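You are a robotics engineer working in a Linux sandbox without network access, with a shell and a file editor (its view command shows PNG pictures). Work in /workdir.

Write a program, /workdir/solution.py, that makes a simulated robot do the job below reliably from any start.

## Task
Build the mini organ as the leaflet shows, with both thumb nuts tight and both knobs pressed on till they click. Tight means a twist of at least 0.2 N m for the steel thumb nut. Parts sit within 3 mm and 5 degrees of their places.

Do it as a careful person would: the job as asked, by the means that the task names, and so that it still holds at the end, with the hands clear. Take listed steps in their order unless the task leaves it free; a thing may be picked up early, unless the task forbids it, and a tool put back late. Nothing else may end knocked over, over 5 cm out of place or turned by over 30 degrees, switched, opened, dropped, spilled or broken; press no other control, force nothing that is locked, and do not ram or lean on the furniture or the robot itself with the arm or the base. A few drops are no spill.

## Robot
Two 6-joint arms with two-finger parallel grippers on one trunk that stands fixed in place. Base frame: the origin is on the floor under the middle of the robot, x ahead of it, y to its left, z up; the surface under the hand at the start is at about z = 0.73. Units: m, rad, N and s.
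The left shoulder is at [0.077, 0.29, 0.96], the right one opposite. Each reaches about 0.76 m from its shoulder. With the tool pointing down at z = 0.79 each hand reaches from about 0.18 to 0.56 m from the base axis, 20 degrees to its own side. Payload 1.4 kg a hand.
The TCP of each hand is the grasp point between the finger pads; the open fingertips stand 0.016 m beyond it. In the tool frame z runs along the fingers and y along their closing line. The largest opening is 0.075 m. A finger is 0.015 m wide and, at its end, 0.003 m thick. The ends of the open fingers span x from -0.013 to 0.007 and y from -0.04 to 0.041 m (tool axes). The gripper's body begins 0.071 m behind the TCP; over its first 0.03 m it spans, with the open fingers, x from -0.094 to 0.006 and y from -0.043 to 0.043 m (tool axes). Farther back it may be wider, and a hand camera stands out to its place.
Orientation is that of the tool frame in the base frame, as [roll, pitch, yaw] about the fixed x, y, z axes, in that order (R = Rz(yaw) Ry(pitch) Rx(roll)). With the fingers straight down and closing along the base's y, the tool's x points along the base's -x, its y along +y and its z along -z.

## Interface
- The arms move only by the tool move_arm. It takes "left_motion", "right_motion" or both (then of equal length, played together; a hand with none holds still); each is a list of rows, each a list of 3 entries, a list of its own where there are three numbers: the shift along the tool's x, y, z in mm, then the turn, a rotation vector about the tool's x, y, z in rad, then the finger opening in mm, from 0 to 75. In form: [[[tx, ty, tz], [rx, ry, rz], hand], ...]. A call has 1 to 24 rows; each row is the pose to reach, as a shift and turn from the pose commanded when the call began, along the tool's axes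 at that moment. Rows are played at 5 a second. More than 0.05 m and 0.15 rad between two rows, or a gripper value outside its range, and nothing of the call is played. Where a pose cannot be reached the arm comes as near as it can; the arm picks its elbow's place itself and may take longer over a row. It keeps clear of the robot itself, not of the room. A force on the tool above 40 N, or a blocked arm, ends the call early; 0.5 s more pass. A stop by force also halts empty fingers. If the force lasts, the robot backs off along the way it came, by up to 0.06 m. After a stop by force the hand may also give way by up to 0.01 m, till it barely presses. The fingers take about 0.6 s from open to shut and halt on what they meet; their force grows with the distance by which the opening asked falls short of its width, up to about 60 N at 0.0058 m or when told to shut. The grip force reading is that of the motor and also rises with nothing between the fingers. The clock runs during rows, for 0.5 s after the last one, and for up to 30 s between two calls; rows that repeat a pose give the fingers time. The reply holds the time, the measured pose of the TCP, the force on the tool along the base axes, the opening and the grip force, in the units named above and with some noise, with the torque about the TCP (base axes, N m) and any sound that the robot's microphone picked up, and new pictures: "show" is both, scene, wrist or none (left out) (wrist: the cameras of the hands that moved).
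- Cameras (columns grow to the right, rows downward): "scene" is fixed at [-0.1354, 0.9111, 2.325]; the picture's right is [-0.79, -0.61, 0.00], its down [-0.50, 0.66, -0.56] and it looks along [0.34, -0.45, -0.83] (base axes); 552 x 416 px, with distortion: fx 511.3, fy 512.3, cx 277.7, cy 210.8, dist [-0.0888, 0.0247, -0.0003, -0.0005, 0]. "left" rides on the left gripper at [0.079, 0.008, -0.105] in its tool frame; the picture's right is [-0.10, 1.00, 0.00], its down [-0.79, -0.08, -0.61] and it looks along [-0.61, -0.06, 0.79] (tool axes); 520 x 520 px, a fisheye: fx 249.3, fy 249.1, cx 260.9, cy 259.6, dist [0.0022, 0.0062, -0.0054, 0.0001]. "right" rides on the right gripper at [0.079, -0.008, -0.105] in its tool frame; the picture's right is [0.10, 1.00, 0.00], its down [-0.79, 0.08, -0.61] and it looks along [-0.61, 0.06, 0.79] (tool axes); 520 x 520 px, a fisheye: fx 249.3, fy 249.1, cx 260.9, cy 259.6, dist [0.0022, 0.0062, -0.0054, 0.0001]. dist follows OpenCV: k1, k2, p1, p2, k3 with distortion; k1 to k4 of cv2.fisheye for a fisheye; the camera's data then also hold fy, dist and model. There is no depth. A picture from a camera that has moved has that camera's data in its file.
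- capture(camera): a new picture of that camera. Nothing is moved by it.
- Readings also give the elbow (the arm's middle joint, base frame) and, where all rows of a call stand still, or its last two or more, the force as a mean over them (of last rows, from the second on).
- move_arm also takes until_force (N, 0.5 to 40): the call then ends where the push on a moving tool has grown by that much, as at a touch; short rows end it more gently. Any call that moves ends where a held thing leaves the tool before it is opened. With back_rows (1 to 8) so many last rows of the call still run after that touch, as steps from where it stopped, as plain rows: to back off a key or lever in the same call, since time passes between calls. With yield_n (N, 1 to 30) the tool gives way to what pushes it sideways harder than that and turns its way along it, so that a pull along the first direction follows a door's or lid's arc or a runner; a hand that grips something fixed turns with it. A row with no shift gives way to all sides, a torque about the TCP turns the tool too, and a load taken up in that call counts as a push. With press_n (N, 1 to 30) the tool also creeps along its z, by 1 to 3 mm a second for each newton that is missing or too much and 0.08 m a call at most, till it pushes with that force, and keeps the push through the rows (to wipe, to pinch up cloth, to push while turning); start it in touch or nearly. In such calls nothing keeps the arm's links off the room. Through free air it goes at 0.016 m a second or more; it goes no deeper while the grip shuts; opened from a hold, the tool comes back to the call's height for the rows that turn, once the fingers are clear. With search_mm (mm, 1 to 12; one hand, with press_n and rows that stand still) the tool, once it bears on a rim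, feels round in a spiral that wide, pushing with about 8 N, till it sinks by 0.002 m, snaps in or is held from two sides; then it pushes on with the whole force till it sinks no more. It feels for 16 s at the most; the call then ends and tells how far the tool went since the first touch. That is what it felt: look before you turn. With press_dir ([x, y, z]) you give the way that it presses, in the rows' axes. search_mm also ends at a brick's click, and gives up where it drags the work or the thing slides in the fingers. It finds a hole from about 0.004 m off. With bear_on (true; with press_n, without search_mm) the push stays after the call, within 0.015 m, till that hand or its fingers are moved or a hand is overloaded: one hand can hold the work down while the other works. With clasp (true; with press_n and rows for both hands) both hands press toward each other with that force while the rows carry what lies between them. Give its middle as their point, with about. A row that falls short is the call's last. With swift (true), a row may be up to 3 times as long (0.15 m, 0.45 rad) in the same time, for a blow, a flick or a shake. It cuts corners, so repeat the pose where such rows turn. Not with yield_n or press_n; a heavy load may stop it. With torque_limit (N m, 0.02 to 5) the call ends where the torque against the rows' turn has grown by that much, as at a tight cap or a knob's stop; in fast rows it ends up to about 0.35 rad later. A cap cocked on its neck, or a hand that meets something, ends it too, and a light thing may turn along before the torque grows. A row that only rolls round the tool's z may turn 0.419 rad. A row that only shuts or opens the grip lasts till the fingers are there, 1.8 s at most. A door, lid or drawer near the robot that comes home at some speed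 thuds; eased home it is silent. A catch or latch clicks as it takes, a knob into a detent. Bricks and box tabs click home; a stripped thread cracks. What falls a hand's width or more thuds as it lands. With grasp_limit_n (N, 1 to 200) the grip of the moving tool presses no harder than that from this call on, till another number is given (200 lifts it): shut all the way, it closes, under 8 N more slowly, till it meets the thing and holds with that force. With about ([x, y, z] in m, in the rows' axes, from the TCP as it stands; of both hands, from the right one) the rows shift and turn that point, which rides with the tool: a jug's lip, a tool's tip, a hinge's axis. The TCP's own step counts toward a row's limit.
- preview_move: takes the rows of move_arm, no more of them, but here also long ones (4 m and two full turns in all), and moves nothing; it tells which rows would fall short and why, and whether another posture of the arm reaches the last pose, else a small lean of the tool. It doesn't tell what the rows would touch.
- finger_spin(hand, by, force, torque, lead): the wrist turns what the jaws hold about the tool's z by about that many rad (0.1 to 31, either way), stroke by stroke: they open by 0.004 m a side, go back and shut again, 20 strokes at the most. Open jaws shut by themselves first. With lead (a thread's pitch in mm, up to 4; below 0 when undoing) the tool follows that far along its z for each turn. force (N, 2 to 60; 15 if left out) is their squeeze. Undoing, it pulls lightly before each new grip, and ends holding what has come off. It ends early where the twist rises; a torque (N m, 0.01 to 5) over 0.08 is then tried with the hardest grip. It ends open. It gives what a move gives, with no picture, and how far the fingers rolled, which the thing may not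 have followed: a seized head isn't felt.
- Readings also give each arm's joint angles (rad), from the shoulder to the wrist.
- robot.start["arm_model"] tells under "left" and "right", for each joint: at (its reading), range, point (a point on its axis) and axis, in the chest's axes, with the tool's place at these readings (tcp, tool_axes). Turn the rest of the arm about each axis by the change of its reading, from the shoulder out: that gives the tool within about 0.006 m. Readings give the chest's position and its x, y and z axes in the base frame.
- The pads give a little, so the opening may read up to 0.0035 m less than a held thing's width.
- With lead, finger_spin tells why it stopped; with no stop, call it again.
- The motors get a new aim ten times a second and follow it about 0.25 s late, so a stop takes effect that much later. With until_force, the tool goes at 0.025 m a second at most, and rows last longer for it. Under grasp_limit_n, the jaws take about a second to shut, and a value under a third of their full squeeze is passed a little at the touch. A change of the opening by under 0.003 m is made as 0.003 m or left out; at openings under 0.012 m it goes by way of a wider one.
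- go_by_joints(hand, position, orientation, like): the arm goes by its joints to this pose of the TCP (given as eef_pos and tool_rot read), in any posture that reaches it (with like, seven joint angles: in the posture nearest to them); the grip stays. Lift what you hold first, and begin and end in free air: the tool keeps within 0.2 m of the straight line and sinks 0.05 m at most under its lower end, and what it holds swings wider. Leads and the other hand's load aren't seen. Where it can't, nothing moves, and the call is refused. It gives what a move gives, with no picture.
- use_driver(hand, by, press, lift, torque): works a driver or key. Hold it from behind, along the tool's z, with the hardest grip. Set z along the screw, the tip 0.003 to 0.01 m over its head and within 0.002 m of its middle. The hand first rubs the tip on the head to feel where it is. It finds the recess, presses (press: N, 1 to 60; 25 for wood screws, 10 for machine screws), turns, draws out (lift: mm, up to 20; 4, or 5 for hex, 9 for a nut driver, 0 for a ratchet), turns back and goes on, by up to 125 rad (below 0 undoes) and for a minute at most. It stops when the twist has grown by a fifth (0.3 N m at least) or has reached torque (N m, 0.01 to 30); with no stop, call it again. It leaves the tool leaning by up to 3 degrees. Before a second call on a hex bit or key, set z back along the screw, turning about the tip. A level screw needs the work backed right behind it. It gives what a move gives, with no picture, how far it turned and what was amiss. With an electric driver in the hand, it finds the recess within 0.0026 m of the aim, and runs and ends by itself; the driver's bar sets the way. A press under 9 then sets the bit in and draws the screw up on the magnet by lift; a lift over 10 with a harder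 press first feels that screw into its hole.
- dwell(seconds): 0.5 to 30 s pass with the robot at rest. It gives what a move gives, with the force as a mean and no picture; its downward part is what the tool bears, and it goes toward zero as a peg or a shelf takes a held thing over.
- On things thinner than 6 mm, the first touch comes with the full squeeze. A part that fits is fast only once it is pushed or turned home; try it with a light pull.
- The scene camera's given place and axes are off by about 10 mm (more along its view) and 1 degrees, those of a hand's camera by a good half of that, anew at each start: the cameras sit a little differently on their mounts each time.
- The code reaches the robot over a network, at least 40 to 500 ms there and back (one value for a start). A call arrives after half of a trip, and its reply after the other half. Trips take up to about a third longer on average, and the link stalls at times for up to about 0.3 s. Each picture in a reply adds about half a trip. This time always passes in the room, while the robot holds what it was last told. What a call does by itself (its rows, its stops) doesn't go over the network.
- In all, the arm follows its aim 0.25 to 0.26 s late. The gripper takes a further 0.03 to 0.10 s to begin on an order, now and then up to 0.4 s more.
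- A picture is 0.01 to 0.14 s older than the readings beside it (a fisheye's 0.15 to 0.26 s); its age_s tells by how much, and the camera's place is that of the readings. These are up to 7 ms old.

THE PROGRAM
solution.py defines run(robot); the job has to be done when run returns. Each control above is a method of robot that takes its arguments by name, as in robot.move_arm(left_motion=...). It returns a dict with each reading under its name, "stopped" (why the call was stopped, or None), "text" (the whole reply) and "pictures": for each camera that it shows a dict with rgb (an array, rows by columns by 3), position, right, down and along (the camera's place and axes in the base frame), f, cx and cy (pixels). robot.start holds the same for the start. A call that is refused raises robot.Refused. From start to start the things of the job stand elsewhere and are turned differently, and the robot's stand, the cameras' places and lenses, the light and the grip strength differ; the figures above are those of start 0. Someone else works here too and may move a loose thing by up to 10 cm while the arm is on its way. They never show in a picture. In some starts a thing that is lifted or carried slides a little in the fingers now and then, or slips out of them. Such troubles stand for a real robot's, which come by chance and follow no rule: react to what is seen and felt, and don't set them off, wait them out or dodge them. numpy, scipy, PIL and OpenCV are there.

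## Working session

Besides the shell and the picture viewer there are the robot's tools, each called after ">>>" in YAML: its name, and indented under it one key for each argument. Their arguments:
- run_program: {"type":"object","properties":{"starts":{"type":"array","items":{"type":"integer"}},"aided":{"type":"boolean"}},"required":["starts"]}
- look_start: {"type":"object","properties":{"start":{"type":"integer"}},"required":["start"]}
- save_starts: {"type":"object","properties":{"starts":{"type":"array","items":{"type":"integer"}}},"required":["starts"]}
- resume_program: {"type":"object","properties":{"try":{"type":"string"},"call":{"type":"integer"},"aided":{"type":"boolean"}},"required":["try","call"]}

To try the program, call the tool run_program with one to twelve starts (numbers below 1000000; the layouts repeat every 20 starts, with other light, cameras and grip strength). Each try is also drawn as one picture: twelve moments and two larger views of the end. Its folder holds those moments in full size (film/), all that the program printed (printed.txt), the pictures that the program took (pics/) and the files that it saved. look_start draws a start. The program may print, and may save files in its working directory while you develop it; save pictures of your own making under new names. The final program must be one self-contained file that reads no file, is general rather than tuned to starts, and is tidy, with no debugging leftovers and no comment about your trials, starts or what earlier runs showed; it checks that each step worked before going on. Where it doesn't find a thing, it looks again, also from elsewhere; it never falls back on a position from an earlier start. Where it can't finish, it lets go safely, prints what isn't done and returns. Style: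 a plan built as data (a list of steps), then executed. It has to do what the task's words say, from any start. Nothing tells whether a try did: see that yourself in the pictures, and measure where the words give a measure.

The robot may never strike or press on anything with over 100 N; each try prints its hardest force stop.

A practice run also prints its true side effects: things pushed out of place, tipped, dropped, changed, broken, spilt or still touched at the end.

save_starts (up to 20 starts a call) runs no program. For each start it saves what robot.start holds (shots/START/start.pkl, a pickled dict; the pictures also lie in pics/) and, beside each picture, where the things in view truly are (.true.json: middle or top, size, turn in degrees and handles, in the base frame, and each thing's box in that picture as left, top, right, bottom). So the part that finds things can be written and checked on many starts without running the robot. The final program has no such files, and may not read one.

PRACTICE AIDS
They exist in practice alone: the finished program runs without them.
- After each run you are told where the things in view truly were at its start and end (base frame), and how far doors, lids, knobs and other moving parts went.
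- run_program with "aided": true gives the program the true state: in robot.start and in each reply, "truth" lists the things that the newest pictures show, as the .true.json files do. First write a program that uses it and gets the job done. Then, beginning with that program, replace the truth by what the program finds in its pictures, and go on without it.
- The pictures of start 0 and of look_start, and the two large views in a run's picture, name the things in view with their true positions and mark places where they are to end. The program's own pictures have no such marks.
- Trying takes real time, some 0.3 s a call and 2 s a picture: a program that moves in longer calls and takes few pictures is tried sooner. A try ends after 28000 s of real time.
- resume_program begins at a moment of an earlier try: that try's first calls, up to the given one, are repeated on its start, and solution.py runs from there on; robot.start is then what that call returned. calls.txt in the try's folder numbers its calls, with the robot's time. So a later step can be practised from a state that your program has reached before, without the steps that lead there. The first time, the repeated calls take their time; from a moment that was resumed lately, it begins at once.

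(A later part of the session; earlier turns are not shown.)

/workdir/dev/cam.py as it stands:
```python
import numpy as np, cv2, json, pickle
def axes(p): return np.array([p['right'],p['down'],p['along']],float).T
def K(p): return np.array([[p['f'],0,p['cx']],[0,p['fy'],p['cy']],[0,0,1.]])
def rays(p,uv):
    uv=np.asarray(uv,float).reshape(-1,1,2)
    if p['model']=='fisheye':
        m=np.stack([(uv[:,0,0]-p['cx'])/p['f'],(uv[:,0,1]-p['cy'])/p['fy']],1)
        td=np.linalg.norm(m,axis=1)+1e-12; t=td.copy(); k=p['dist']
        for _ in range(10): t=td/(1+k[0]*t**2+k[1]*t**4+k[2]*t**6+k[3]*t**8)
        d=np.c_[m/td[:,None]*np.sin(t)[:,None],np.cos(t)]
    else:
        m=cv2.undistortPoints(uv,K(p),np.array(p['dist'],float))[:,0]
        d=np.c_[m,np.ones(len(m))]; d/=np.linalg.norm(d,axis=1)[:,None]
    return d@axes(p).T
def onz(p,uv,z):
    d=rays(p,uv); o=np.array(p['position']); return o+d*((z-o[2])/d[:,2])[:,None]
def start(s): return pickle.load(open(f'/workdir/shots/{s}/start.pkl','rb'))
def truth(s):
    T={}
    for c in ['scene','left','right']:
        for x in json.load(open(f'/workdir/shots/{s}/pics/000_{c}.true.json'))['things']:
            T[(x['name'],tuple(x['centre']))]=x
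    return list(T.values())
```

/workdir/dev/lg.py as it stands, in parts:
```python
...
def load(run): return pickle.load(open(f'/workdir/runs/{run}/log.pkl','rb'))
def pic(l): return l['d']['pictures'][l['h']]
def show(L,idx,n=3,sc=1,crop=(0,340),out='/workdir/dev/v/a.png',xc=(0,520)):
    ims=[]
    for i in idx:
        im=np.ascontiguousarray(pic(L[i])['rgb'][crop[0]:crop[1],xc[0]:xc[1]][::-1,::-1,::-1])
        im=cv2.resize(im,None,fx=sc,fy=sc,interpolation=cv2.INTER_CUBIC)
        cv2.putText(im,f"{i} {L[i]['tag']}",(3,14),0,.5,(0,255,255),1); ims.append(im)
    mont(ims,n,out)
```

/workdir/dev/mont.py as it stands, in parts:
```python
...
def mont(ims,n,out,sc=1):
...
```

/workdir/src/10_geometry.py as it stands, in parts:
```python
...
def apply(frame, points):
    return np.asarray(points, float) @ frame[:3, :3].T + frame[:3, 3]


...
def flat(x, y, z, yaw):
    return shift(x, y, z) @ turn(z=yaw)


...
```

```bash
cd /workdir && cat src/50_scene.py dev/core.py dev/t2.py dev/lg.py dev/exlib.py
```

```text
# ---------------------------------------------------------------- the scene

class Mat:
    """The outline of the mat, gathered from all pictures."""

    CELL = 4.

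    def __init__(self):
        self.cells = np.dstack(np.meshgrid(np.arange(0, 900, self.CELL), np.arange(-800, 800, self.CELL), MAT_TOP))
        self.votes = np.zeros(self.cells.shape[:2])
        self.frame, self.half = None, None

    def add(self, view, camera, trust):
        points = apply(inverse(camera), self.cells)
        pixels = view.project(points)
        vote = view.read(view.chances['mat'], pixels) - view.read(view.chances['table'] + 0.2 * view.chances['pale'], pixels)
        self.votes += (vote - 0.1) * view.holds(pixels) * trust * (camera[2, 3] - MAT_TOP) / (points ** 2).sum(2) ** 1.5
        solid = cv2.morphologyEx((self.votes > 0).astype(np.uint8), cv2.MORPH_OPEN, np.ones((3, 3), np.uint8))
        count, labels, stats, _ = cv2.connectedComponentsWithStats(solid)
        large = 1 + np.flatnonzero(stats[1:, cv2.CC_STAT_AREA] > 400)
        if len(large):
            middle, size, angle = cv2.minAreaRect(self.cells[np.isin(labels, large), :2].astype(np.float32))
            self.frame, self.half = flat(*middle, MAT_TOP, angle * DEG), np.array(size) / 2

    def inside(self, points):
        """How far the points lie inside the outline."""
        return (self.half - abs(apply(inverse(self.frame), points)[..., :2])).min(-1)

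    def outward(self, point):
        """The direction from the point to the nearest edge."""
        local = apply(inverse(self.frame), point)[:2]
        axis = np.argmin(self.half - abs(local))
        return self.frame[:3, axis] * np.sign(local[axis])


class Scene:
    """The things that have been found, kept up to date from the pictures."""

    FLAT = spread((4, 4, 0.3), (0.3, 0.3, 4))

    def __init__(self, belief):
        self.belief, self.mat, self.things = belief, Mat(), []

    @property
    def case(self):
        return next((thing for thing in self.things if thing.kind == 'case'), None)

    def loose(self, kind=None):
        return [thing for thing in self.things if not thing.parent and thing.kind != 'case' and kind in (None, thing.kind)]

    def restings(self, kind, frame, unusual):
        """The ways in which a thing may lie near a level frame: (pose, its deviations)."""
        shape, place = SHAPES[kind], frame[:3, 3]

        def lowered(axes, floor):
            turned = shape.corners @ axes.T
            middle = axes @ (shape.low + shape.high) / 2
            return pose((place[0] - middle[0], place[1] - middle[1], floor - turned[:, 2].min()), axes)

        inside = 99 if kind == 'case' else self.mat.inside(place)
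        floors = [MAT_TOP] * int(inside > -6) + [MAT_TOP - MAT_THICKNESS] * int(inside < 0)
        along = 0 if kind.endswith('key') else 1
        for flip in (0,) if kind in ('strip', 'board', *ROUND) else (0, np.pi):
            axes = frame[:3, :3] @ rot(flip * UP)
            if not unusual:
                yield from ((lowered(axes, floor), self.FLAT) for floor in floors)
                continue
            if inside < 12:
                wobble = spread(3, (12, 12, 1) if kind in ROUND else np.where(np.arange(3) == along, 10, 3))
                for angle in (7, 25, 45):
                    tipped = rot(np.cross(UP, self.mat.outward(place)) * angle * DEG) @ axes
                    if kind in ROUND or abs(tipped[2, along]) < 0.25:
                        yield lowered(tipped, MAT_TOP - MAT_THICKNESS), wobble
            if kind.endswith('key') or kind == 'strip':
                for angle, floor in itertools.product((90, -90, 180), floors):
                    yield lowered(axes @ rot(np.eye(3)[along] * angle * DEG), floor), spread(3, 3)


class Look:
    """All that is learnt from one picture."""

    def __init__(self, scene, hand, picture):
        self.scene, self.belief, self.hand, self.view = scene, scene.belief, hand, View(picture, hand.balance)
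        self.fingers = finger_shape(hand.gap, hand.side)
        self.matches = {}

    def covers(self, but):
        back = inverse(self.hand.camera)
        return [(self.fingers, inverse(self.hand.mount))] + [
            (thing.shape, back @ thing.pose) for thing in self.scene.things if thing is not but]

    def match(self, shape, frame, sway, deviations, covers):
        link = carrier(inverse(frame)) @ (sway - self.hand.camera_sway())
        doubt = link @ self.belief.doubt @ link.T + np.diag(deviations ** 2)
        return Match(self.view, shape, inverse(self.hand.camera) @ frame, doubt, covers).fit(), link

    def follow_fingers(self):
        match, link = self.match(self.fingers, self.hand.pose, self.hand.sway(), spread(0.5, 0.5), [])
        if match.edges > 0.45 and match.paint > 0.75 and match.clear > 0.6:
            self.belief.learn(link, match)
        return match

    @staticmethod
    def believable(kind, match):
        edges, paint = {'black key': (0.35, 0.55), 'case': (0.45, 0.5), 'nut': (0.55, 0.35)}.get(kind, (0.5, 0.5))
        return match.visible and match.edges > edges and match.paint > paint and match.surprise < 5

    def follow(self, thing, slips=(spread((5, 5, 0.3), (0.3, 0.3, 4)),)):
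        """Looks for a thing where it is expected, then as if it had slipped. None if it is out of sight."""
        covers = self.covers(thing)
        for slip in (np.zeros(6), *slips):
            match, link = self.match(thing.shape, thing.pose, thing.sway(), np.hypot(slip, spread(0.1, 0.05)), covers)
            if not match.visible and not slip.any():
                return None
            self.matches.setdefault(thing, match)
            if self.believable(thing.kind, match):
                self.belief.loosen(thing, slip)
                self.belief.learn(link, match)
                self.matches[thing] = match
                return True
        return False

    def follow_all(self, within=420):
        """Follows the case and the loose things, and forgets those that are plainly gone."""
        eye = self.hand.camera[:3, 3]
        if self.scene.case:
            self.follow(self.scene.case)
        for thing in sorted(self.scene.loose(), key=lambda thing: length(thing.pose[:3, 3] - eye)):
            if length(thing.pose[:3, 3] - eye) < within and self.follow(thing) is False and self.matches[thing].shown > 0.8:
                self.scene.things.remove(thing)

    def identify(self, kinds, frame, but=None):
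        """The best of all kinds and ways to lie at a place: (score, kind, pose, deviations, match)."""
        covers, best = self.covers(but), (0, None, None, None, None)
        for unusual in (False, True):
            for kind in kinds:
                for resting, deviations in self.scene.restings(kind, frame, unusual):
                    match = self.match(SHAPES[kind], resting, 0, deviations, covers)[0]
                    if self.believable(kind, match) and match.clear > 0.55 and match.score - 0.08 * unusual > best[0]:
                        best = (match.score - 0.08 * unusual, kind, resting, deviations, match)
            if best[0] > 1.7 and (kinds == ('case',) or self.scene.mat.inside(frame[:3, 3]) > 12):
                break
        return best

    def unexplained(self):
        """A mask of the pixels that show neither the fingers nor a thing already found."""
        mask = np.zeros(self.view.grey.shape, np.float32)
        cv2.circle(mask, (round(self.view.lens['cx']), round(self.view.lens['cy'])), PICTURE_RIM, 1, -1)
        for shape, frame in self.covers(None):
            points = apply(frame, shape.points)
            pixels = self.view.project(points).round().astype(np.int32)
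            for number in np.unique(shape.owner[points[:, 2] > 0]):
                outline = cv2.convexHull(pixels[(shape.owner == number) & (points[:, 2] > 0)])
                cv2.fillConvexPoly(mask, outline, 0)
        return cv2.erode(mask, np.ones((3, 3), np.uint8))

    def patches(self, free, paint, heights, xs, ys, margin, anywhere):
        """Level frames at which a patch of a paint lies, the likeliest first."""
        cell, size = 2., 400
        corner = self.hand.camera[:2, 3] + 80 * self.hand.camera[:2, 2] - cell * size / 2
        cells = np.dstack(np.meshgrid(*(corner[:, None] + cell * np.arange(size)), MAT_TOP)).astype(np.float32)
        tables = [cv2.resize(self.view.project(apply(inverse(self.hand.camera), cells[2::5, 2::5] + height * UP)), (size, size))
                  for height in heights]
        seen = np.min([self.view.read(free, pixels) for pixels in tables], axis=0)
        painted = np.min([self.view.read(self.view.chances[paint], pixels) for pixels in tables], axis=0) * seen
        half = np.array([np.ptp(xs), np.ptp(ys)]) / 2
        stride = int(np.clip(half.min() / 8, 1, 4))
        spots = np.argwhere(cv2.blur(painted, (int(half.min()) * 2 - 3,) * 2)[::stride, ::stride] > 0.25) * stride
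        spots = spots[anywhere or self.scene.mat.inside(cells[tuple(spots.T)]) > -40].reshape(-1, 2)
        if not len(spots):
            return
        filled = np.array(list(itertools.product(*(np.linspace(-h, h, int(np.clip(h / 5, 3, 14))) for h in half))))
        rim = np.array([p for p in itertools.product(*(np.linspace(-h, h, int(np.clip(h / 8, 3, 10))) for h in half + margin))
                        if (abs(np.array(p)) > half + margin - 0.1).sum() == 1])
        yaws = np.arange(0, np.pi, max(5 * DEG, 8 / half.max()))
        ends = abs(rim[:, half.argmax()]) > half.max()

        def mean_at(image, points, yaw):
            steps = np.round(points @ rot(yaw * UP)[:2, :2].T / cell).astype(int) @ (1, size)
            return image.take(steps[:, None] + spots @ (size, 1), mode='clip').mean(0)

        guessed = painted + 0.3 * (1 - seen)
        scores = np.array([mean_at(guessed, filled, yaw) - 0.8 * mean_at(painted, rim[~ends], yaw)
                           - 0.2 * mean_at(painted, rim[ends], yaw) for yaw in yaws])
        yaws, scores, places = yaws[scores.argmax(0)], scores.max(0), cells[tuple(spots.T)]
        for _ in range(10):
            best = scores.argmax()
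            if scores[best] < (0.3 if paint == 'green' else 0.45):
                return
            frame = flat(*places[best], yaws[best])
            yield frame
            scores[(abs(apply(inverse(frame), places)[:, :2]) < half + margin + 3).all(1)] = 0

    def discover(self):
        """Adds the things that the picture shows and that are not yet known."""
        for kinds, paint, heights, xs, ys, margin in PATCHES:
            is_case = kinds == ('case',)
            if is_case == bool(self.scene.case):
                continue
            for frame in self.patches(self.unexplained(), paint, heights, xs, ys, margin, is_case):
                options = [self.identify(kinds, frame @ shift(x)) for x in {np.mean(xs), -np.mean(xs)}]
                score, kind, resting, deviations, match = max(options, key=lambda option: option[0])
                if score > 1.25 and match.shown > (0.35 if is_case else 0.7):
                    self.adopt(kind, resting, deviations, match)
                    if is_case:
                        break

    def adopt(self, kind, resting, deviations, match):
        thing = Thing(self.belief, kind, resting, deviations)
        self.scene.things.append(thing)
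        self.belief.learn(carrier(inverse(resting)) @ (thing.sway() - self.hand.camera_sway()), match)
        self.matches[thing] = match
        return thing


import os
os.environ.setdefault('OPENBLAS_NUM_THREADS','1')
import glob,time,sys,pickle
for _f in sorted(glob.glob('/workdir/src/[0-9]*.py')): exec(compile(open(_f).read(),_f,'exec'))
from lg import load,pic,show
from mont import mont
import cam
np.set_printoptions(precision=2,suppress=True,linewidth=200)
def draw(picture,matches,sc=2,crop=(0,360),xc=(0,520),label='',gamma=.75):
    im=cv2.resize(np.ascontiguousarray((255*(picture['rgb'][...,::-1]/255.)**gamma).astype(np.uint8)),None,fx=sc,fy=sc,interpolation=cv2.INTER_CUBIC)
    for m in matches:
        if not len(m.index): continue
        uv=m.search_lines()[0]; hits=getattr(m,'hits',np.zeros(len(uv)))
        for q,hh in zip(uv,hits):
            cv2.circle(im,tuple(np.round(((q+.5)*sc-.5)*8).astype(int)),7,(0,255,0) if hh>.5 else (255,0,255),-1,cv2.LINE_AA,3)
    im=np.ascontiguousarray(im[int(crop[0]*sc):int(crop[1]*sc),int(xc[0]*sc):int(xc[1]*sc)][::-1,::-1]); cv2.putText(im,label,(3,14),0,.5,(0,255,255),1)
    return im
PC=dict(mat=(60,110,60),table=(120,190,220),brown=(30,60,110),orange=(0,140,255),felt=(160,60,200),red=(0,0,255),green=(0,255,0),blue=(255,120,0),white=(255,255,255),steel=(255,255,0),black=(90,0,90))
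def classes(v,crop=(0,360)):
    im=sum(v.chances[k][...,None]*np.array(c) for k,c in PC.items()).astype(np.uint8)
    return np.ascontiguousarray(im[crop[0]:crop[1]][::-1,::-1])
from core import *
def report(sc,s):
    T=cam.truth(s);used=set();txt=''
    for t in sc.things:
        c=apply(t.pose,(t.shape.low+t.shape.high)/2);d=[length(c-np.array(x['centre'])*1000) for x in T];j=int(np.argmin(d))
        if d[j]<12:
            used.add(j);dy=wrapped(heading(t.pose)-(T[j]['yaw']+90)*DEG)/DEG
            if t.kind in('strip','board'): dy=(dy+90)%180-90
            if d[j]>5 or abs(dy)>3 or abs(lean(t.pose)/DEG-T[j]['tilt'])>4: txt+=' [%s off %.1f yaw %.0f tilt %.0f/%d]'%(t.kind,d[j],dy,lean(t.pose)/DEG,T[j]['tilt'])
        else: txt+=' (%s %d %d %d y%d t%d)'%(t.kind,*t.pose[:3,3],heading(t.pose)/DEG,lean(t.pose)/DEG)
    print(s,''.join(str(sum(t.kind==k for t in sc.things)) for k in SHAPES),txt,'missing',[(T[j]['name'][6:11],T[j]['centre'][:2]) for j in range(len(T)) if j not in used])
def replay(run,s,skip=(),verbose=True):
    L=load(run);st=cam.start(s);B=Belief();H={h:Hand(B,st,h) for h in('left','right')};sc=Scene(B);out=[]
    for i,l in enumerate([dict(h=h,d=st) for h in H]+L,-2):
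        hand=H[l['h']]
        if l['h']+'_eef_pos' in l['d']: hand.take_readings(l['d'])
        if not l['d'].get('pictures') or i in skip: continue
        t0=time.time();before=list(sc.things);k=Look(sc,hand,pic(l));k.follow_fingers();k.follow_all();t1=time.time();sc.mat.add(k.view,hand.camera,1 if i>0 else .1);k.discover()
        f=lambda t:'%s %d/%d/%d/%d d%d'%(t.kind[:5],*(100*getattr(k.matches[t],a) for a in('edges','paint','clear','holes')),length(k.matches[t].eye))
        if verbose and before!=sc.things: print(i,l['h'][0],'%.1f %.1f'%(t1-t0,time.time()-t1),'+',[f(t) for t in sc.things if t not in before],'-',[f(t) for t in before if t not in sc.things])
        out.append((i,pic(l),k,hand.camera))
    report(sc,s);print('mat',sc.mat.frame[:2,3],sc.mat.half,heading(sc.mat.frame)/DEG)
    return out,sc
if __name__=='__main__':
    replay('005_start4',4)
    replay('004_start11',11,(13,14))
import pickle,cv2,numpy as np,sys
from mont import mont
def load(run): return pickle.load(open(f'/workdir/runs/{run}/log.pkl','rb'))
def pic(l): return l['d']['pictures'][l['h']]
def show(L,idx,n=3,sc=1,crop=(0,340),out='/workdir/dev/v/a.png',xc=(0,520)):
    ims=[]
    for i in idx:
        im=np.ascontiguousarray(pic(L[i])['rgb'][crop[0]:crop[1],xc[0]:xc[1]][::-1,::-1,::-1])
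        im=cv2.resize(im,None,fx=sc,fy=sc,interpolation=cv2.INTER_CUBIC)
        cv2.putText(im,f"{i} {L[i]['tag']}",(3,14),0,.5,(0,255,255),1); ims.append(im)
    mont(ims,n,out)
import numpy as np, cv2, pickle
from scipy.spatial.transform import Rotation as Rot
np.set_printoptions(precision=4,suppress=True,linewidth=200)
DOWN=np.diag([-1.,1,-1])
def Rz(a): return Rot.from_euler('z',a).as_matrix()
def Ry(a): return Rot.from_euler('y',a).as_matrix()
def Rx(a): return Rot.from_euler('x',a).as_matrix()
def ori(yaw=0,pitch=0,roll=0): return Rz(np.radians(yaw))@Ry(-np.radians(pitch))@Rx(np.radians(roll))@DOWN
class Arm:
    def __init__(s,robot,h,log):
        s.r=robot;s.h=h;s.last=robot.start;s.log=log
        s.p,s.R=s.read(); s.g=75.
    def read(s,d=None):
        d=d or s.last
        return np.array(d[s.h+'_eef_pos']),Rot.from_euler('xyz',d[s.h+'_tool_rot']).as_matrix()
    def rows(s,p,R,g=None,step=.04,hold=0):
        g=s.g if g is None else g
        dp=s.R.T@(np.array(p)-s.p); dr=Rot.from_matrix(s.R.T@R).as_rotvec()
        n=int(max(1,np.ceil(np.linalg.norm(dp)/step),np.ceil(np.linalg.norm(dr)/.13)))
        return [[(dp*1000*min(1,k/n)).tolist(),(dr*min(1,k/n)).tolist(),g] for k in range(1,n+1+hold)]
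    def go(s,p,R,g=None,step=.04,hold=0,tag='',**kw):
        rows=s.rows(p,R,g,step,hold)
        d=s.r.move_arm(**{s.h+'_motion':rows},**kw)
        s.p=np.array(p,float);s.R=R;s.g=rows[-1][2];s.last=d
        mp,mR=s.read()
        print(tag,s.h,'cmd',s.p,'err mm',np.round((mp-s.p)*1000,1),'deg',np.round(np.degrees(Rot.from_matrix(mR@R.T).as_rotvec()),2),'F',d[s.h+'_contact_force'],'gap',d[s.h+'_finger_gap'],d['stopped'])
        s.log.append(dict(tag=tag,h=s.h,p=s.p.copy(),R=R.copy(),d=dict(d)))
        return d
class Kin:
    def __init__(s,start,h):
        m=start['arm_model'][h]; use=[0,1,3,4,5,6]
        C=np.array(start['chest position']); 
        s.at=np.array(m['at'])[use]; s.lim=np.array(m['range'])[use]
        s.pt=np.array(m['point'])[use]+C; s.ax=np.array(m['axis'])[use]; s.ax/=np.linalg.norm(s.ax,axis=1)[:,None]
        s.tcp=np.array(m['tcp'])+C; s.R0=Rot.from_matrix(np.array(m['tool_axes']).T).as_matrix()
    def fk(s,q,jac=False):
        R=np.eye(3);t=np.zeros(3);A=[];P=[]
        for a,p,d in zip(s.ax,s.pt,q-s.at):
            A.append(R@a);P.append(R@p+t)
            Q=cv2.Rodrigues(a*d)[0]
            t=R@(p-Q@p)+t;R=R@Q
        x=R@s.tcp+t
        if jac:
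            A=np.array(A);return x,R@s.R0,np.vstack([np.cross(A,x-np.array(P)).T,A.T])
        return x,R@s.R0
    def ik(s,p,R,q=None):
        q=s.at.copy() if q is None else q.copy()
        for i in range(60):
            x,Q,J=s.fk(q,True)
            e=np.r_[p-x,0.3*cv2.Rodrigues(R@Q.T)[0].ravel()]; J[3:]*=.3
            n=np.linalg.norm(e)
            if n<1e-5: break
            dq=J.T@np.linalg.solve(J@J.T+(1e-6+0.02*n*n+1e-3*n)*np.eye(6),e)
            q+=dq*min(1,.4/np.abs(dq).max())
            q=np.clip(q,s.lim[:,0],s.lim[:,1]); q[2]=max(q[2],0.45)
        return q,n
```

View /workdir/start0/pics/000_scene.png

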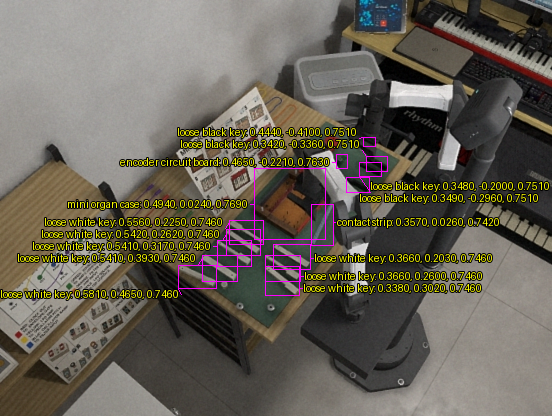

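```bash
cd /workdir && ls dev/v runs/005_start4 runs/005_start4/* shots/0 shots/0/pics | head -120; cat dev/cam.py dev/mont.py; cat solution.py; nproc; free -m
```

```text
runs/005_start4/calls.txt
runs/005_start4/film.png
runs/005_start4/log.pkl
runs/005_start4/printed.txt
runs/005_start4/solution.py

dev/v:
a.png
b.png

runs/005_start4:
calls.txt
film
film.png
log.pkl
pics
printed.txt
solution.py

runs/005_start4/film:
00_0s.png
01_8s.png
02_24s.png
03_33s.png
04_50s.png
05_58s.png
06_73s.png
07_82s.png
08_99s.png
09_107s.png
10_123s.png
11_124s.png

runs/005_start4/pics:
000_left.json
000_left.png
000_right.json
000_right.png
000_scene.json
000_scene.png
001_left.json
001_left.png
002_left.json
002_left.png
004_left.json
004_left.png
005_left.json
005_left.png
007_left.json
007_left.png
008_left.json
008_left.png
010_left.json
010_left.png
011_left.json
011_left.png
013_left.json
013_left.png
014_left.json
014_left.png
016_left.json
016_left.png
017_left.json
017_left.png
019_left.json
019_left.png
020_left.json
020_left.png
023_right.json
023_right.png
025_right.json
025_right.png
026_right.json
026_right.png
028_right.json
028_right.png
029_right.json
029_right.png
031_right.json
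031_right.png
032_right.json
032_right.png
034_right.json
034_right.png
035_right.json
035_right.png
037_right.json
037_right.png
038_right.json
038_right.png
040_right.json
040_right.png
041_right.json
041_right.png
043_right.json
043_right.png

shots/0:
pics
start.pkl

shots/0/pics:
000_left.json
000_left.png
000_left.true.json
000_right.json
000_right.png
000_right.true.json
000_scene.json
000_scene.png
000_scene.true.json
import numpy as np, cv2, json, pickle
def axes(p): return np.array([p['right'],p['down'],p['along']],float).T
def K(p): return np.array([[p['f'],0,p['cx']],[0,p['fy'],p['cy']],[0,0,1.]])
def rays(p,uv):
    uv=np.asarray(uv,float).reshape(-1,1,2)
    if p['model']=='fisheye':
        m=np.stack([(uv[:,0,0]-p['cx'])/p['f'],(uv[:,0,1]-p['cy'])/p['fy']],1)
        td=np.linalg.norm(m,axis=1)+1e-12; t=td.copy(); k=p['dist']
        for _ in range(10): t=td/(1+k[0]*t**2+k[1]*t**4+k[2]*t**6+k[3]*t**8)
        d=np.c_[m/td[:,None]*np.sin(t)[:,None],np.cos(t)]
    else:
        m=cv2.undistortPoints(uv,K(p),np.array(p['dist'],float))[:,0]
        d=np.c_[m,np.ones(len(m))]; d/=np.linalg.norm(d,axis=1)[:,None]
    return d@axes(p).T
def onz(p,uv,z):
    d=rays(p,uv); o=np.array(p['position']); return o+d*((z-o[2])/d[:,2])[:,None]
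def start(s): return pickle.load(open(f'/workdir/shots/{s}/start.pkl','rb'))
def truth(s):
    T={}
    for c in ['scene','left','right']:
        for x in json.load(open(f'/workdir/shots/{s}/pics/000_{c}.true.json'))['things']:
            T[(x['name'],tuple(x['centre']))]=x
    return list(T.values())
import cv2,numpy as np,sys
def mont(ims,n,out,sc=1):
    ims=[cv2.imread(i) if isinstance(i,str) else i for i in ims]
    h=max(i.shape[0] for i in ims);w=max(i.shape[1] for i in ims)
    r=(len(ims)+n-1)//n
    M=np.zeros((r*h,n*w,3),np.uint8)
    for k,i in enumerate(ims):
        M[k//n*h:k//n*h+i.shape[0],k%n*w:k%n*w+i.shape[1]]=i
    if sc!=1: M=cv2.resize(M,None,fx=sc,fy=sc,interpolation=cv2.INTER_CUBIC if sc>1 else cv2.INTER_AREA)
    cv2.imwrite(out,M)
if __name__=='__main__':
    mont(sys.argv[4:],int(sys.argv[2]),sys.argv[1],float(sys.argv[3]))
import numpy as np, cv2, pickle
from scipy.spatial.transform import Rotation as Rot
np.set_printoptions(precision=4,suppress=True,linewidth=200)
DOWN=np.diag([-1.,1,-1])
def Rz(a): return Rot.from_euler('z',a).as_matrix()
def Ry(a): return Rot.from_euler('y',a).as_matrix()
def Rx(a): return Rot.from_euler('x',a).as_matrix()
def ori(yaw=0,pitch=0,roll=0): return Rz(np.radians(yaw))@Ry(-np.radians(pitch))@Rx(np.radians(roll))@DOWN
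class Arm:
    def __init__(s,robot,h,log):
        s.r=robot;s.h=h;s.last=robot.start;s.log=log
        s.p,s.R=s.read(); s.g=75.
    def read(s,d=None):
        d=d or s.last
        return np.array(d[s.h+'_eef_pos']),Rot.from_euler('xyz',d[s.h+'_tool_rot']).as_matrix()
    def rows(s,p,R,g=None,step=.04,hold=0):
        g=s.g if g is None else g
        dp=s.R.T@(np.array(p)-s.p); dr=Rot.from_matrix(s.R.T@R).as_rotvec()
        n=int(max(1,np.ceil(np.linalg.norm(dp)/step),np.ceil(np.linalg.norm(dr)/.13)))
        return [[(dp*1000*min(1,k/n)).tolist(),(dr*min(1,k/n)).tolist(),g] for k in range(1,n+1+hold)]
    def go(s,p,R,g=None,step=.04,hold=0,tag='',**kw):
        rows=s.rows(p,R,g,step,hold)
        d=s.r.move_arm(**{s.h+'_motion':rows},**kw)
        s.p=np.array(p,float);s.R=R;s.g=rows[-1][2];s.last=d
        mp,mR=s.read()
        print(tag,s.h,'cmd',s.p,'err mm',np.round((mp-s.p)*1000,1),'deg',np.round(np.degrees(Rot.from_matrix(mR@R.T).as_rotvec()),2),'F',d[s.h+'_contact_force'],'gap',d[s.h+'_finger_gap'],d['stopped'])
        s.log.append(dict(tag=tag,h=s.h,p=s.p.copy(),R=R.copy(),d=dict(d)))
        return d
class Kin:
    def __init__(s,start,h):
        m=start['arm_model'][h]; use=[0,1,3,4,5,6]
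        C=np.array(start['chest position']); 
        s.at=np.array(m['at'])[use]; s.lim=np.array(m['range'])[use]
        s.pt=np.array(m['point'])[use]+C; s.ax=np.array(m['axis'])[use]; s.ax/=np.linalg.norm(s.ax,axis=1)[:,None]
        s.tcp=np.array(m['tcp'])+C; s.R0=Rot.from_matrix(np.array(m['tool_axes']).T).as_matrix()
    def fk(s,q,jac=False):
        R=np.eye(3);t=np.zeros(3);A=[];P=[]
        for a,p,d in zip(s.ax,s.pt,q-s.at):
            A.append(R@a);P.append(R@p+t)
            Q=cv2.Rodrigues(a*d)[0]
            t=R@(p-Q@p)+t;R=R@Q
        x=R@s.tcp+t
        if jac:
            A=np.array(A);return x,R@s.R0,np.vstack([np.cross(A,x-np.array(P)).T,A.T])
        return x,R@s.R0
    def ik(s,p,R,q=None):
        q=s.at.copy() if q is None else q.copy()
        for i in range(60):
            x,Q,J=s.fk(q,True)
            e=np.r_[p-x,0.3*cv2.Rodrigues(R@Q.T)[0].ravel()]; J[3:]*=.3
            n=np.linalg.norm(e)
            if n<1e-5: break
            dq=J.T@np.linalg.solve(J@J.T+(1e-6+0.02*n*n+1e-3*n)*np.eye(6),e)
            q+=dq*min(1,.4/np.abs(dq).max())
            q=np.clip(q,s.lim[:,0],s.lim[:,1]); q[2]=max(q[2],0.45)
        return q,n
def run(robot):
    log=[];L=Arm(robot,'left',log);out=[]
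    L.go([0.38,0.25,0.88],ori(0,0),step=.02)
    for y in (0.3,0.05):
      for yaw,pitch,g in ((0,0,40),(0,20,40),(0,35,40),(-45,0,40),(-90,0,40),(-90,0,75),(-90,0,10),(-90,20,40),(-112,0,40),(70,0,40),(-170,0,40)):
        for z in (0.758,0.80,0.86):
            R=ori(yaw,pitch)
            rows=[[(L.R.T@(np.array([x,y,z])-L.p)*1000).tolist(),Rot.from_matrix(L.R.T@R).as_rotvec().tolist(),g] for x in 0.36-0.01*np.arange(24)]
            d=robot.preview_move(left_motion=rows);out.append((y,yaw,pitch,g,z,d['text']))
    pickle.dump(out,open('prev.pkl','wb'))
    print(out[0]);print(d)
2
               total        used        free      shared  buff/cache   available
Mem:            3984         355        3533          13         314        3629
Swap:              0           0           0
```

```bash
cd /workdir/dev && python -c "
from lg import *
L=load('005_start4')
idx=[i for i,l in enumerate(L) if l['d'].get('pictures')]
for i in idx: print(i,L[i]['h'],L[i]['tag'],L[i]['p'])
show(L,idx[:6]+idx[14:20],n=4,sc=.75)
"; cat ../runs/005_start4/solution.py | tail -30; python - <<'E'
import json
print(json.load(open('/workdir/shots/0/pics/000_scene.true.json'))['things'][:3])
print(json.load(open('/workdir/shots/0/pics/000_right.true.json')))
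E
```

```text
0 left rand [0.43307362 0.34918548 0.86153277]
1 left rand [0.41006488 0.30008104 0.88273593]
2 left rand [0.49591341 0.18425733 0.87637854]
3 left rand [0.49509481 0.0811635  0.88881528]
4 left rand [0.43417783 0.01534624 0.89987918]
5 left rand [0.46674532 0.31005314 0.89743528]
6 left rand [0.43246893 0.17335555 0.91024242]
7 left rand [ 0.37125258 -0.02816327  0.90165767]
8 left rand [0.37328824 0.05508727 0.90114651]
9 left rand [0.33913646 0.16188496 0.92157727]
10 left rand [0.30636758 0.23838395 0.92352709]
11 left rand [0.31630666 0.29919513 0.86316058]
12 left rand [0.40950909 0.01136849 0.9006528 ]
13 left rand [0.47000516 0.1414907  0.91938564]
15 right rand [ 0.36678554 -0.06027603  0.87062425]
16 right rand [ 0.33345504 -0.1814954   0.88367371]
17 right rand [ 0.45249476 -0.36687384  0.90811789]
18 right rand [ 0.39560189 -0.07489387  0.86625932]
19 right rand [ 0.38139244 -0.26167989  0.9277352 ]
20 right rand [ 0.49740981 -0.26979509  0.92341538]
21 right rand [ 0.32004179 -0.22637969  0.86702648]
22 right rand [ 0.49073352 -0.1061299   0.88139934]
23 right rand [ 0.40141938 -0.42087713  0.90002092]
24 right rand [ 0.38033173 -0.18922257  0.92527474]
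25 right rand [ 0.49715952 -0.17491477  0.90132109]
26 right rand [ 0.49453667 -0.20811556  0.86674248]
27 right rand [ 0.37891232 -0.43061035  0.87097174]
28 right rand [ 0.50956928 -0.2831271   0.87901575]
            smooth(R,[0.30,-0.30,0.96],ori(),8,'park')
            smooth(L,[0.43,0.123,0.85],ori(),8,'dyn');dwell(L);dwell(L)
            for p,n in (([0.495,0.123,0.83],2),([0.435,0.123,0.83],2),([0.495,0.123,0.83],8),([0.435,0.123,0.83],8),([0.3,0.4,0.83],9),([0.435,0.123,0.83],16)):
                smooth(L,p,ori(),n,'dyn',show='wrist');dwell(L);cap(L);dwell(L);dwell(L,3);cap(L)
            for ax in range(3):
                for sg in (1,-1):
                    for k in range(8): smooth(L,L.p+np.eye(3)[ax]*sg*.001,L.R,1,f'step{ax}')
                    cap(L)
        elif cy>0:
            smooth(L,[0.40,0.35,0.98],ori(0,50),10,'fing')
            smooth(R,[0.40,-0.3,0.98],ori(0,50),10,'fing')
            for a in (L,R):
                for g in (75,50,25,12,0): smooth(a,a.p,a.R,1,'fing',g=g,hold=3,show='wrist')
            smooth(L,[0.40,0.10,0.90],ori(0,0),10,'side',g=30)
            smooth(R,[0.40,-0.06,0.96],ori(70,50),10,'side',g=75,hold=4,show='wrist')
            for yaw in (-40,-90,-130,0,50):
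                smooth(L,[0.40,0.10,0.90],ori(yaw,0),8,'side',hold=3); cap(R,'side')
        else:
            rng=np.random.default_rng(1)
            for a,sg in ((L,1),(R,-1)):
                for k in range(14):
                    while True:
                        p=np.array([rng.uniform(.3,.56),cy+sg*rng.uniform(0,.4),rng.uniform(.85,.93)]);Q=ori(rng.uniform(-80,80)-sg*20,rng.uniform(-5,25),0)
                        sol=[a.k.ik(a.p+(p-a.p)*f,a.R@Rot.from_rotvec(Rot.from_matrix(a.R.T@Q).as_rotvec()*f).as_matrix()) for f in (.25,.5,.75,1)]
                        if all(s[1]<1e-4 and s[0][2]>.7 for s in sol) and np.linalg.norm(Rot.from_matrix(a.R.T@Q).as_rotvec())<1.6: break
                    smooth(a,p,Q,10,'rand',hold=4,show='wrist')
                smooth(a,[.3,sg*.4,.93],ori(),10,'park')
    finally:
        pickle.dump(log,open('log.pkl','wb'))
        print('\n'*1500,'wall',T0,time.time()-T0)
[{'name': 'mini organ case', 'centre': [0.494, 0.024, 0.769], 'size': [0.236, 0.184, 0.062], 'yaw': -89.0, 'tilt': 0, 'foot_top_z': [0.738, 0.8], 'box': [254, 168, 325, 239]}, {'name': 'loose white key', 'centre': [0.542, 0.262, 0.746], 'size': [0.022, 0.14, 0.016], 'yaw': -90.0, 'tilt': 0, 'foot_top_z': [0.738, 0.754], 'box': [226, 229, 260, 255]}, {'name': 'loose white key', 'centre': [0.366, 0.26, 0.746], 'size': [0.022, 0.14, 0.016], 'yaw': -89.0, 'tilt': 0, 'foot_top_z': [0.738, 0.754], 'box': [265, 255, 300, 281]}]
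{'time_s': 0.0, 'things': [{'name': 'mini organ case', 'centre': [0.494, 0.024, 0.769], 'size': [0.236, 0.184, 0.062], 'yaw': -89.0, 'tilt': 0, 'foot_top_z': [0.738, 0.8], 'box': [291, 221, 425, 314]}, {'name': 'loose white key', 'centre': [0.542, 0.262, 0.746], 'size': [0.022, 0.14, 0.016], 'yaw': -90.0, 'tilt': 0, 'foot_top_z': [0.738, 0.754], 'box': [417, 265, 450, 312]}, {'name': 'loose white key', 'centre': [0.366, 0.26, 0.746], 'size': [0.022, 0.14, 0.016], 'yaw': -89.0, 'tilt': 0, 'foot_top_z': [0.738, 0.754], 'box': [445, 194, 486, 258]}, {'name': 'loose white key', 'centre': [0.581, 0.465, 0.746], 'size': [0.022, 0.14, 0.016], 'yaw': -78.0, 'tilt': 0, 'foot_top_z': [0.738, 0.754], 'box': [459, 281, 485, 318]}, {'name': 'loose white key', 'centre': [0.366, 0.203, 0.746], 'size': [0.022, 0.14, 0.016], 'yaw': -88.0, 'tilt': 0, 'foot_top_z': [0.738, 0.754], 'box': [429, 189, 470, 256]}, {'name': 'loose white key', 'centre': [0.541, 0.317, 0.746], 'size': [0.022, 0.14, 0.016], 'yaw': -88.0, 'tilt': 0, 'foot_top_z': [0.738, 0.754], 'box': [432, 267, 463, 311]}, {'name': 'loose white key', 'centre': [0.556, 0.225, 0.746], 'size': [0.022, 0.14, 0.016], 'yaw': 91.0, 'tilt': 0, 'foot_top_z': [0.738, 0.754], 'box': [403, 269, 434, 315]}, {'name': 'loose white key', 'centre': [0.338, 0.302, 0.746], 'size': [0.022, 0.14, 0.016], 'yaw': -94.0, 'tilt': 0, 'foot_top_z': [0.738, 0.754], 'box': [457, 183, 503, 250]}, {'name': 'loose white key', 'centre': [0.541, 0.393, 0.746], 'size': [0.022, 0.14, 0.016], 'yaw': 92.0, 'tilt': 0, 'foot_top_z': [0.738, 0.754], 'box': [449, 268, 480, 310]}, {'name': 'loose black key', 'centre': [0.35, -0.122, 0.751], 'size': [0.011, 0.094, 0.027], 'yaw': -139.0, 'tilt': 0, 'foot_top_z': [0.738, 0.765], 'box': [272, 171, 326, 212]}, {'name': 'loose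 black key', 'centre': [0.348, -0.2, 0.751], 'size': [0.011, 0.094, 0.027], 'yaw': -88.0, 'tilt': 0, 'foot_top_z': [0.738, 0.765], 'box': [244, 156, 255, 215]}, {'name': 'loose black key', 'centre': [0.342, -0.336, 0.751], 'size': [0.011, 0.094, 0.027], 'yaw': -92.0, 'tilt': 0, 'foot_top_z': [0.738, 0.765], 'box': [154, 149, 176, 207]}, {'name': 'loose black key', 'centre': [0.349, -0.296, 0.751], 'size': [0.011, 0.094, 0.027], 'yaw': -87.0, 'tilt': 0, 'foot_top_z': [0.738, 0.765], 'box': [178, 154, 200, 212]}, {'name': 'loose black key', 'centre': [0.444, -0.41, 0.751], 'size': [0.011, 0.094, 0.027], 'yaw': -89.0, 'tilt': 0, 'foot_top_z': [0.738, 0.765], 'box': [124, 204, 147, 251]}, {'name': 'contact strip', 'centre': [0.357, 0.026, 0.742], 'size': [0.185, 0.014, 0.008], 'yaw': -77.0, 'tilt': 0, 'foot_top_z': [0.738, 0.746], 'box': [328, 193, 424, 220]}, {'name': 'encoder circuit board', 'centre': [0.465, -0.221, 0.763], 'size': [0.15, 0.022, 0.05], 'yaw': -89.0, 'tilt': 0, 'foot_top_z': [0.738, 0.788], 'box': [204, 236, 275, 262]}]}
```

View /workdir/dev/v/a.png

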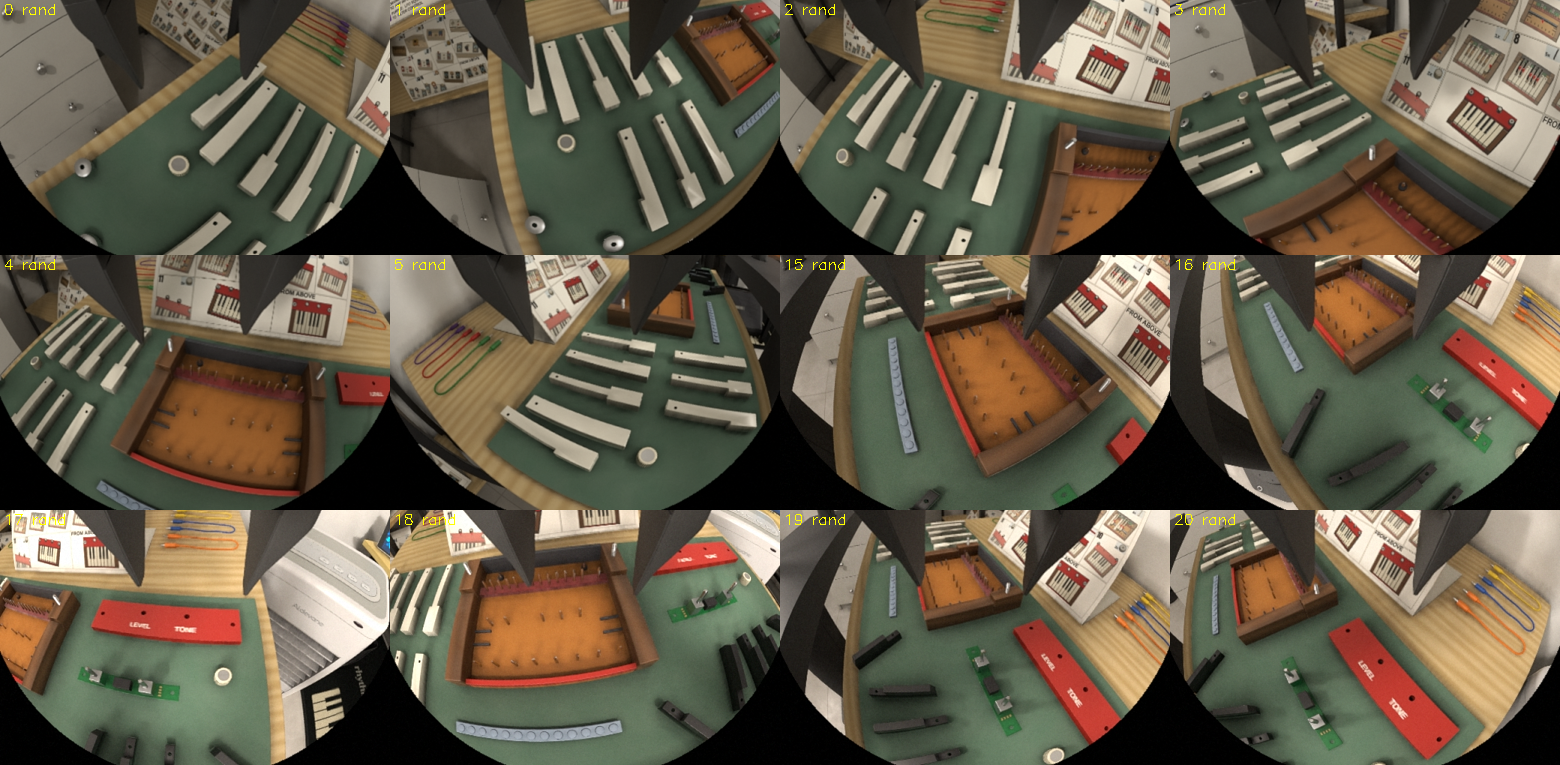

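```bash
cd /workdir/dev && df -h /workdir | tail -1; python - <<'E'
from core import *
ims=[]
for s in range(20):
    T=cam.truth(s);im=np.full((300,520,3),255,np.uint8)
    P=lambda p:np.round(np.c_[260-p[:,1]/2.2,360-p[:,0]/2.2]).astype(np.int32)
    c=[t for t in T if 'case' in t['name']][0]
    for t in T:
        f=flat(*np.array(t['centre'])*1000,t['yaw']*DEG);h=np.array(t['size'])*500
        col={'min':(0,120,255),'con':(255,100,0),'enc':(0,160,0)}.get(t['name'][:3],(0,0,0) if 'black' in t['name'] else (170,170,170))
        cv2.fillConvexPoly(im,P(apply(f,[(a*h[0],b*h[1],0) for a,b in((1,1),(1,-1),(-1,-1),(-1,1))])),col)
        cv2.circle(im,tuple(P(apply(f,[(0,h[1]*.85,0)]))[0].tolist()),2,(0,0,255),-1)
    m=np.array(c['centre'])*1000+(-40,0,0)
    cv2.polylines(im,[P(np.array([m+(a*180,b*438,0) for a,b in((1,1),(1,-1),(-1,-1),(-1,1))]))],True,(0,120,0))
    cv2.putText(im,'%d: %d %d y%d'%(s,c['centre'][0]*1000,c['centre'][1]*1000,c['yaw']+90),(5,15),0,.55,(0,0,0),1);cv2.line(im,(260,280),(260,300),(0,0,0));ims.append(im)
mont(ims,4,'v/a.png',.9)
st=cam.start(0);print(st['arm_model']['left']['range']);print(st['text'][:1500])
E
```

```text
/dev/vda        252G  1.7G   80G   3% /
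[[-2.58309, 3.01942], [-1.53589, 2.05949], [0.0, 0.0], [0.03491, 3.05433], [-1.53589, 1.53589], [0.03491, 3.10669], [-2.05949, 2.05949]]
t: 0.0
left_eef_pos: [0.3087, 0.1256, 1.0016]
left_tool_rot: [-3.136, -0.002, 3.138]
left_contact_force: [-0.3, 0.5, 0.0]
left_wrist_torque: [0.0, 0.02, 0.01]
left_finger_gap: 0.0751
left_grip_force: 0.0
left_joint angles: [0.536, 0.265, 0.0, 1.438, 1.436, 1.566, 0.534]
left_elbow: [0.137, 0.2539, 1.215]
right_eef_pos: [0.2831, -0.1773, 1.0142]
right_tool_rot: [3.138, -0.001, 3.138]
right_contact_force: [-0.3, -1.0, 0.1]
right_wrist_torque: [-0.05, 0.02, 0.0]
right_finger_gap: 0.0751
right_grip_force: 0.1
right_joint angles: [0.428, 0.091, 0.0, 1.595, 1.456, 1.567, 0.431]
right_elbow: [0.1, -0.282, 1.2231]
chest position: [0.0001, -0.0, 0.9601]
chest axes: [[1.0, -0.0004, 0.0], [0.0004, 1.0, 0.0], [0.0, 0.0, 1.0]]
```

View /workdir/dev/v/a.png

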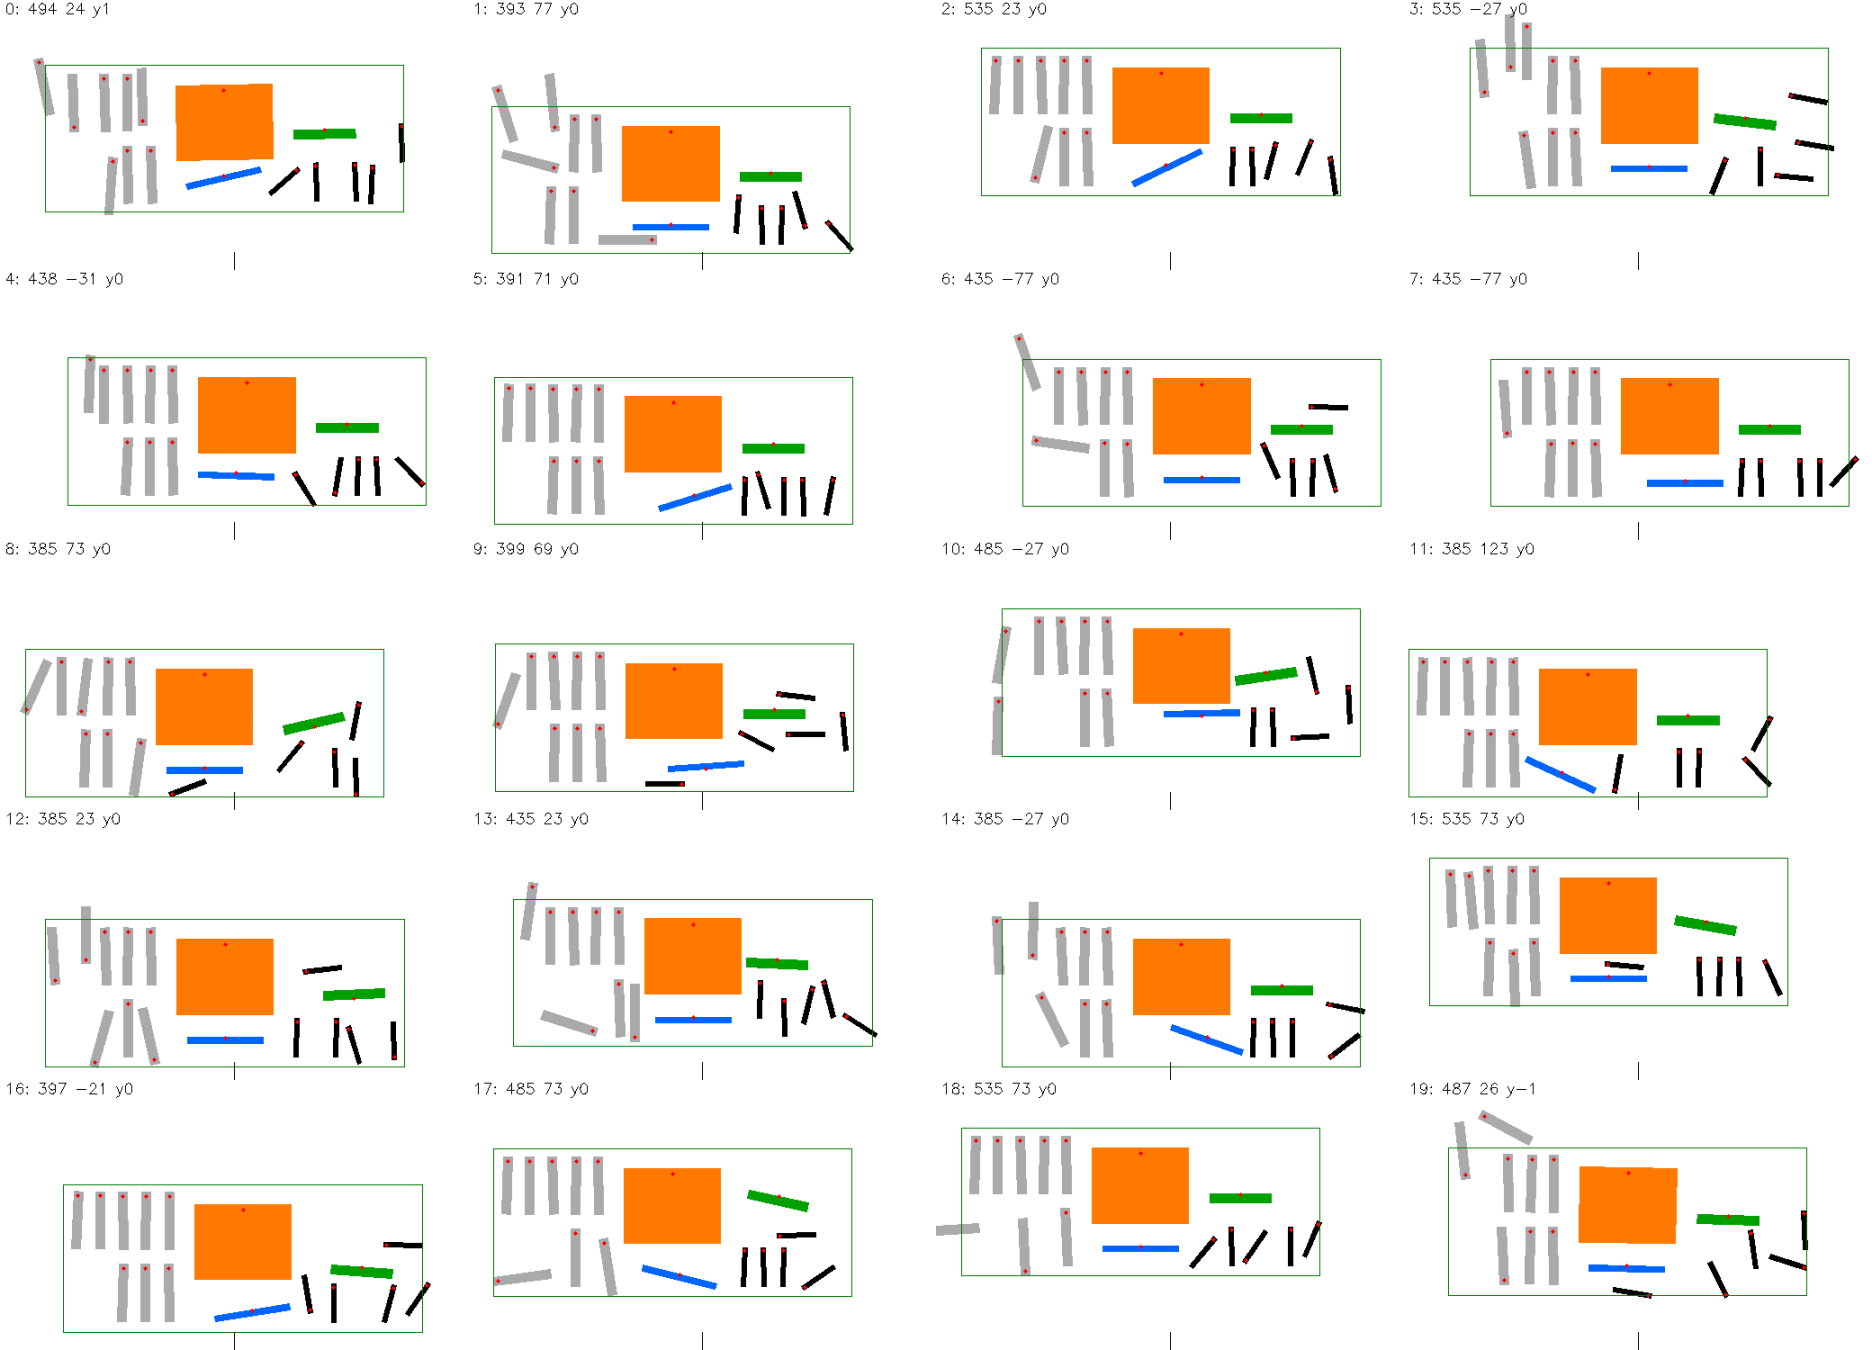

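```bash
cd /workdir/dev && python - <<'E'
from lg import *
L=load('005_start4');M=load('004_start11')
def cut(l,x0,x1,y0,y1,sc): return cv2.resize(np.ascontiguousarray(pic(l)['rgb'][::-1,::-1,::-1][y0:y1,x0:x1]),None,fx=sc,fy=sc,interpolation=cv2.INTER_CUBIC)
mont([cut(L[17],60,360,280,480,2.5),cut(L[18],60,360,320,520,2.5),cut(M[3],0,520,60,400,1.5),cut(M[4],0,520,60,400,1.5)],2,'v/a.png')
E
```

```text
(no output)
```

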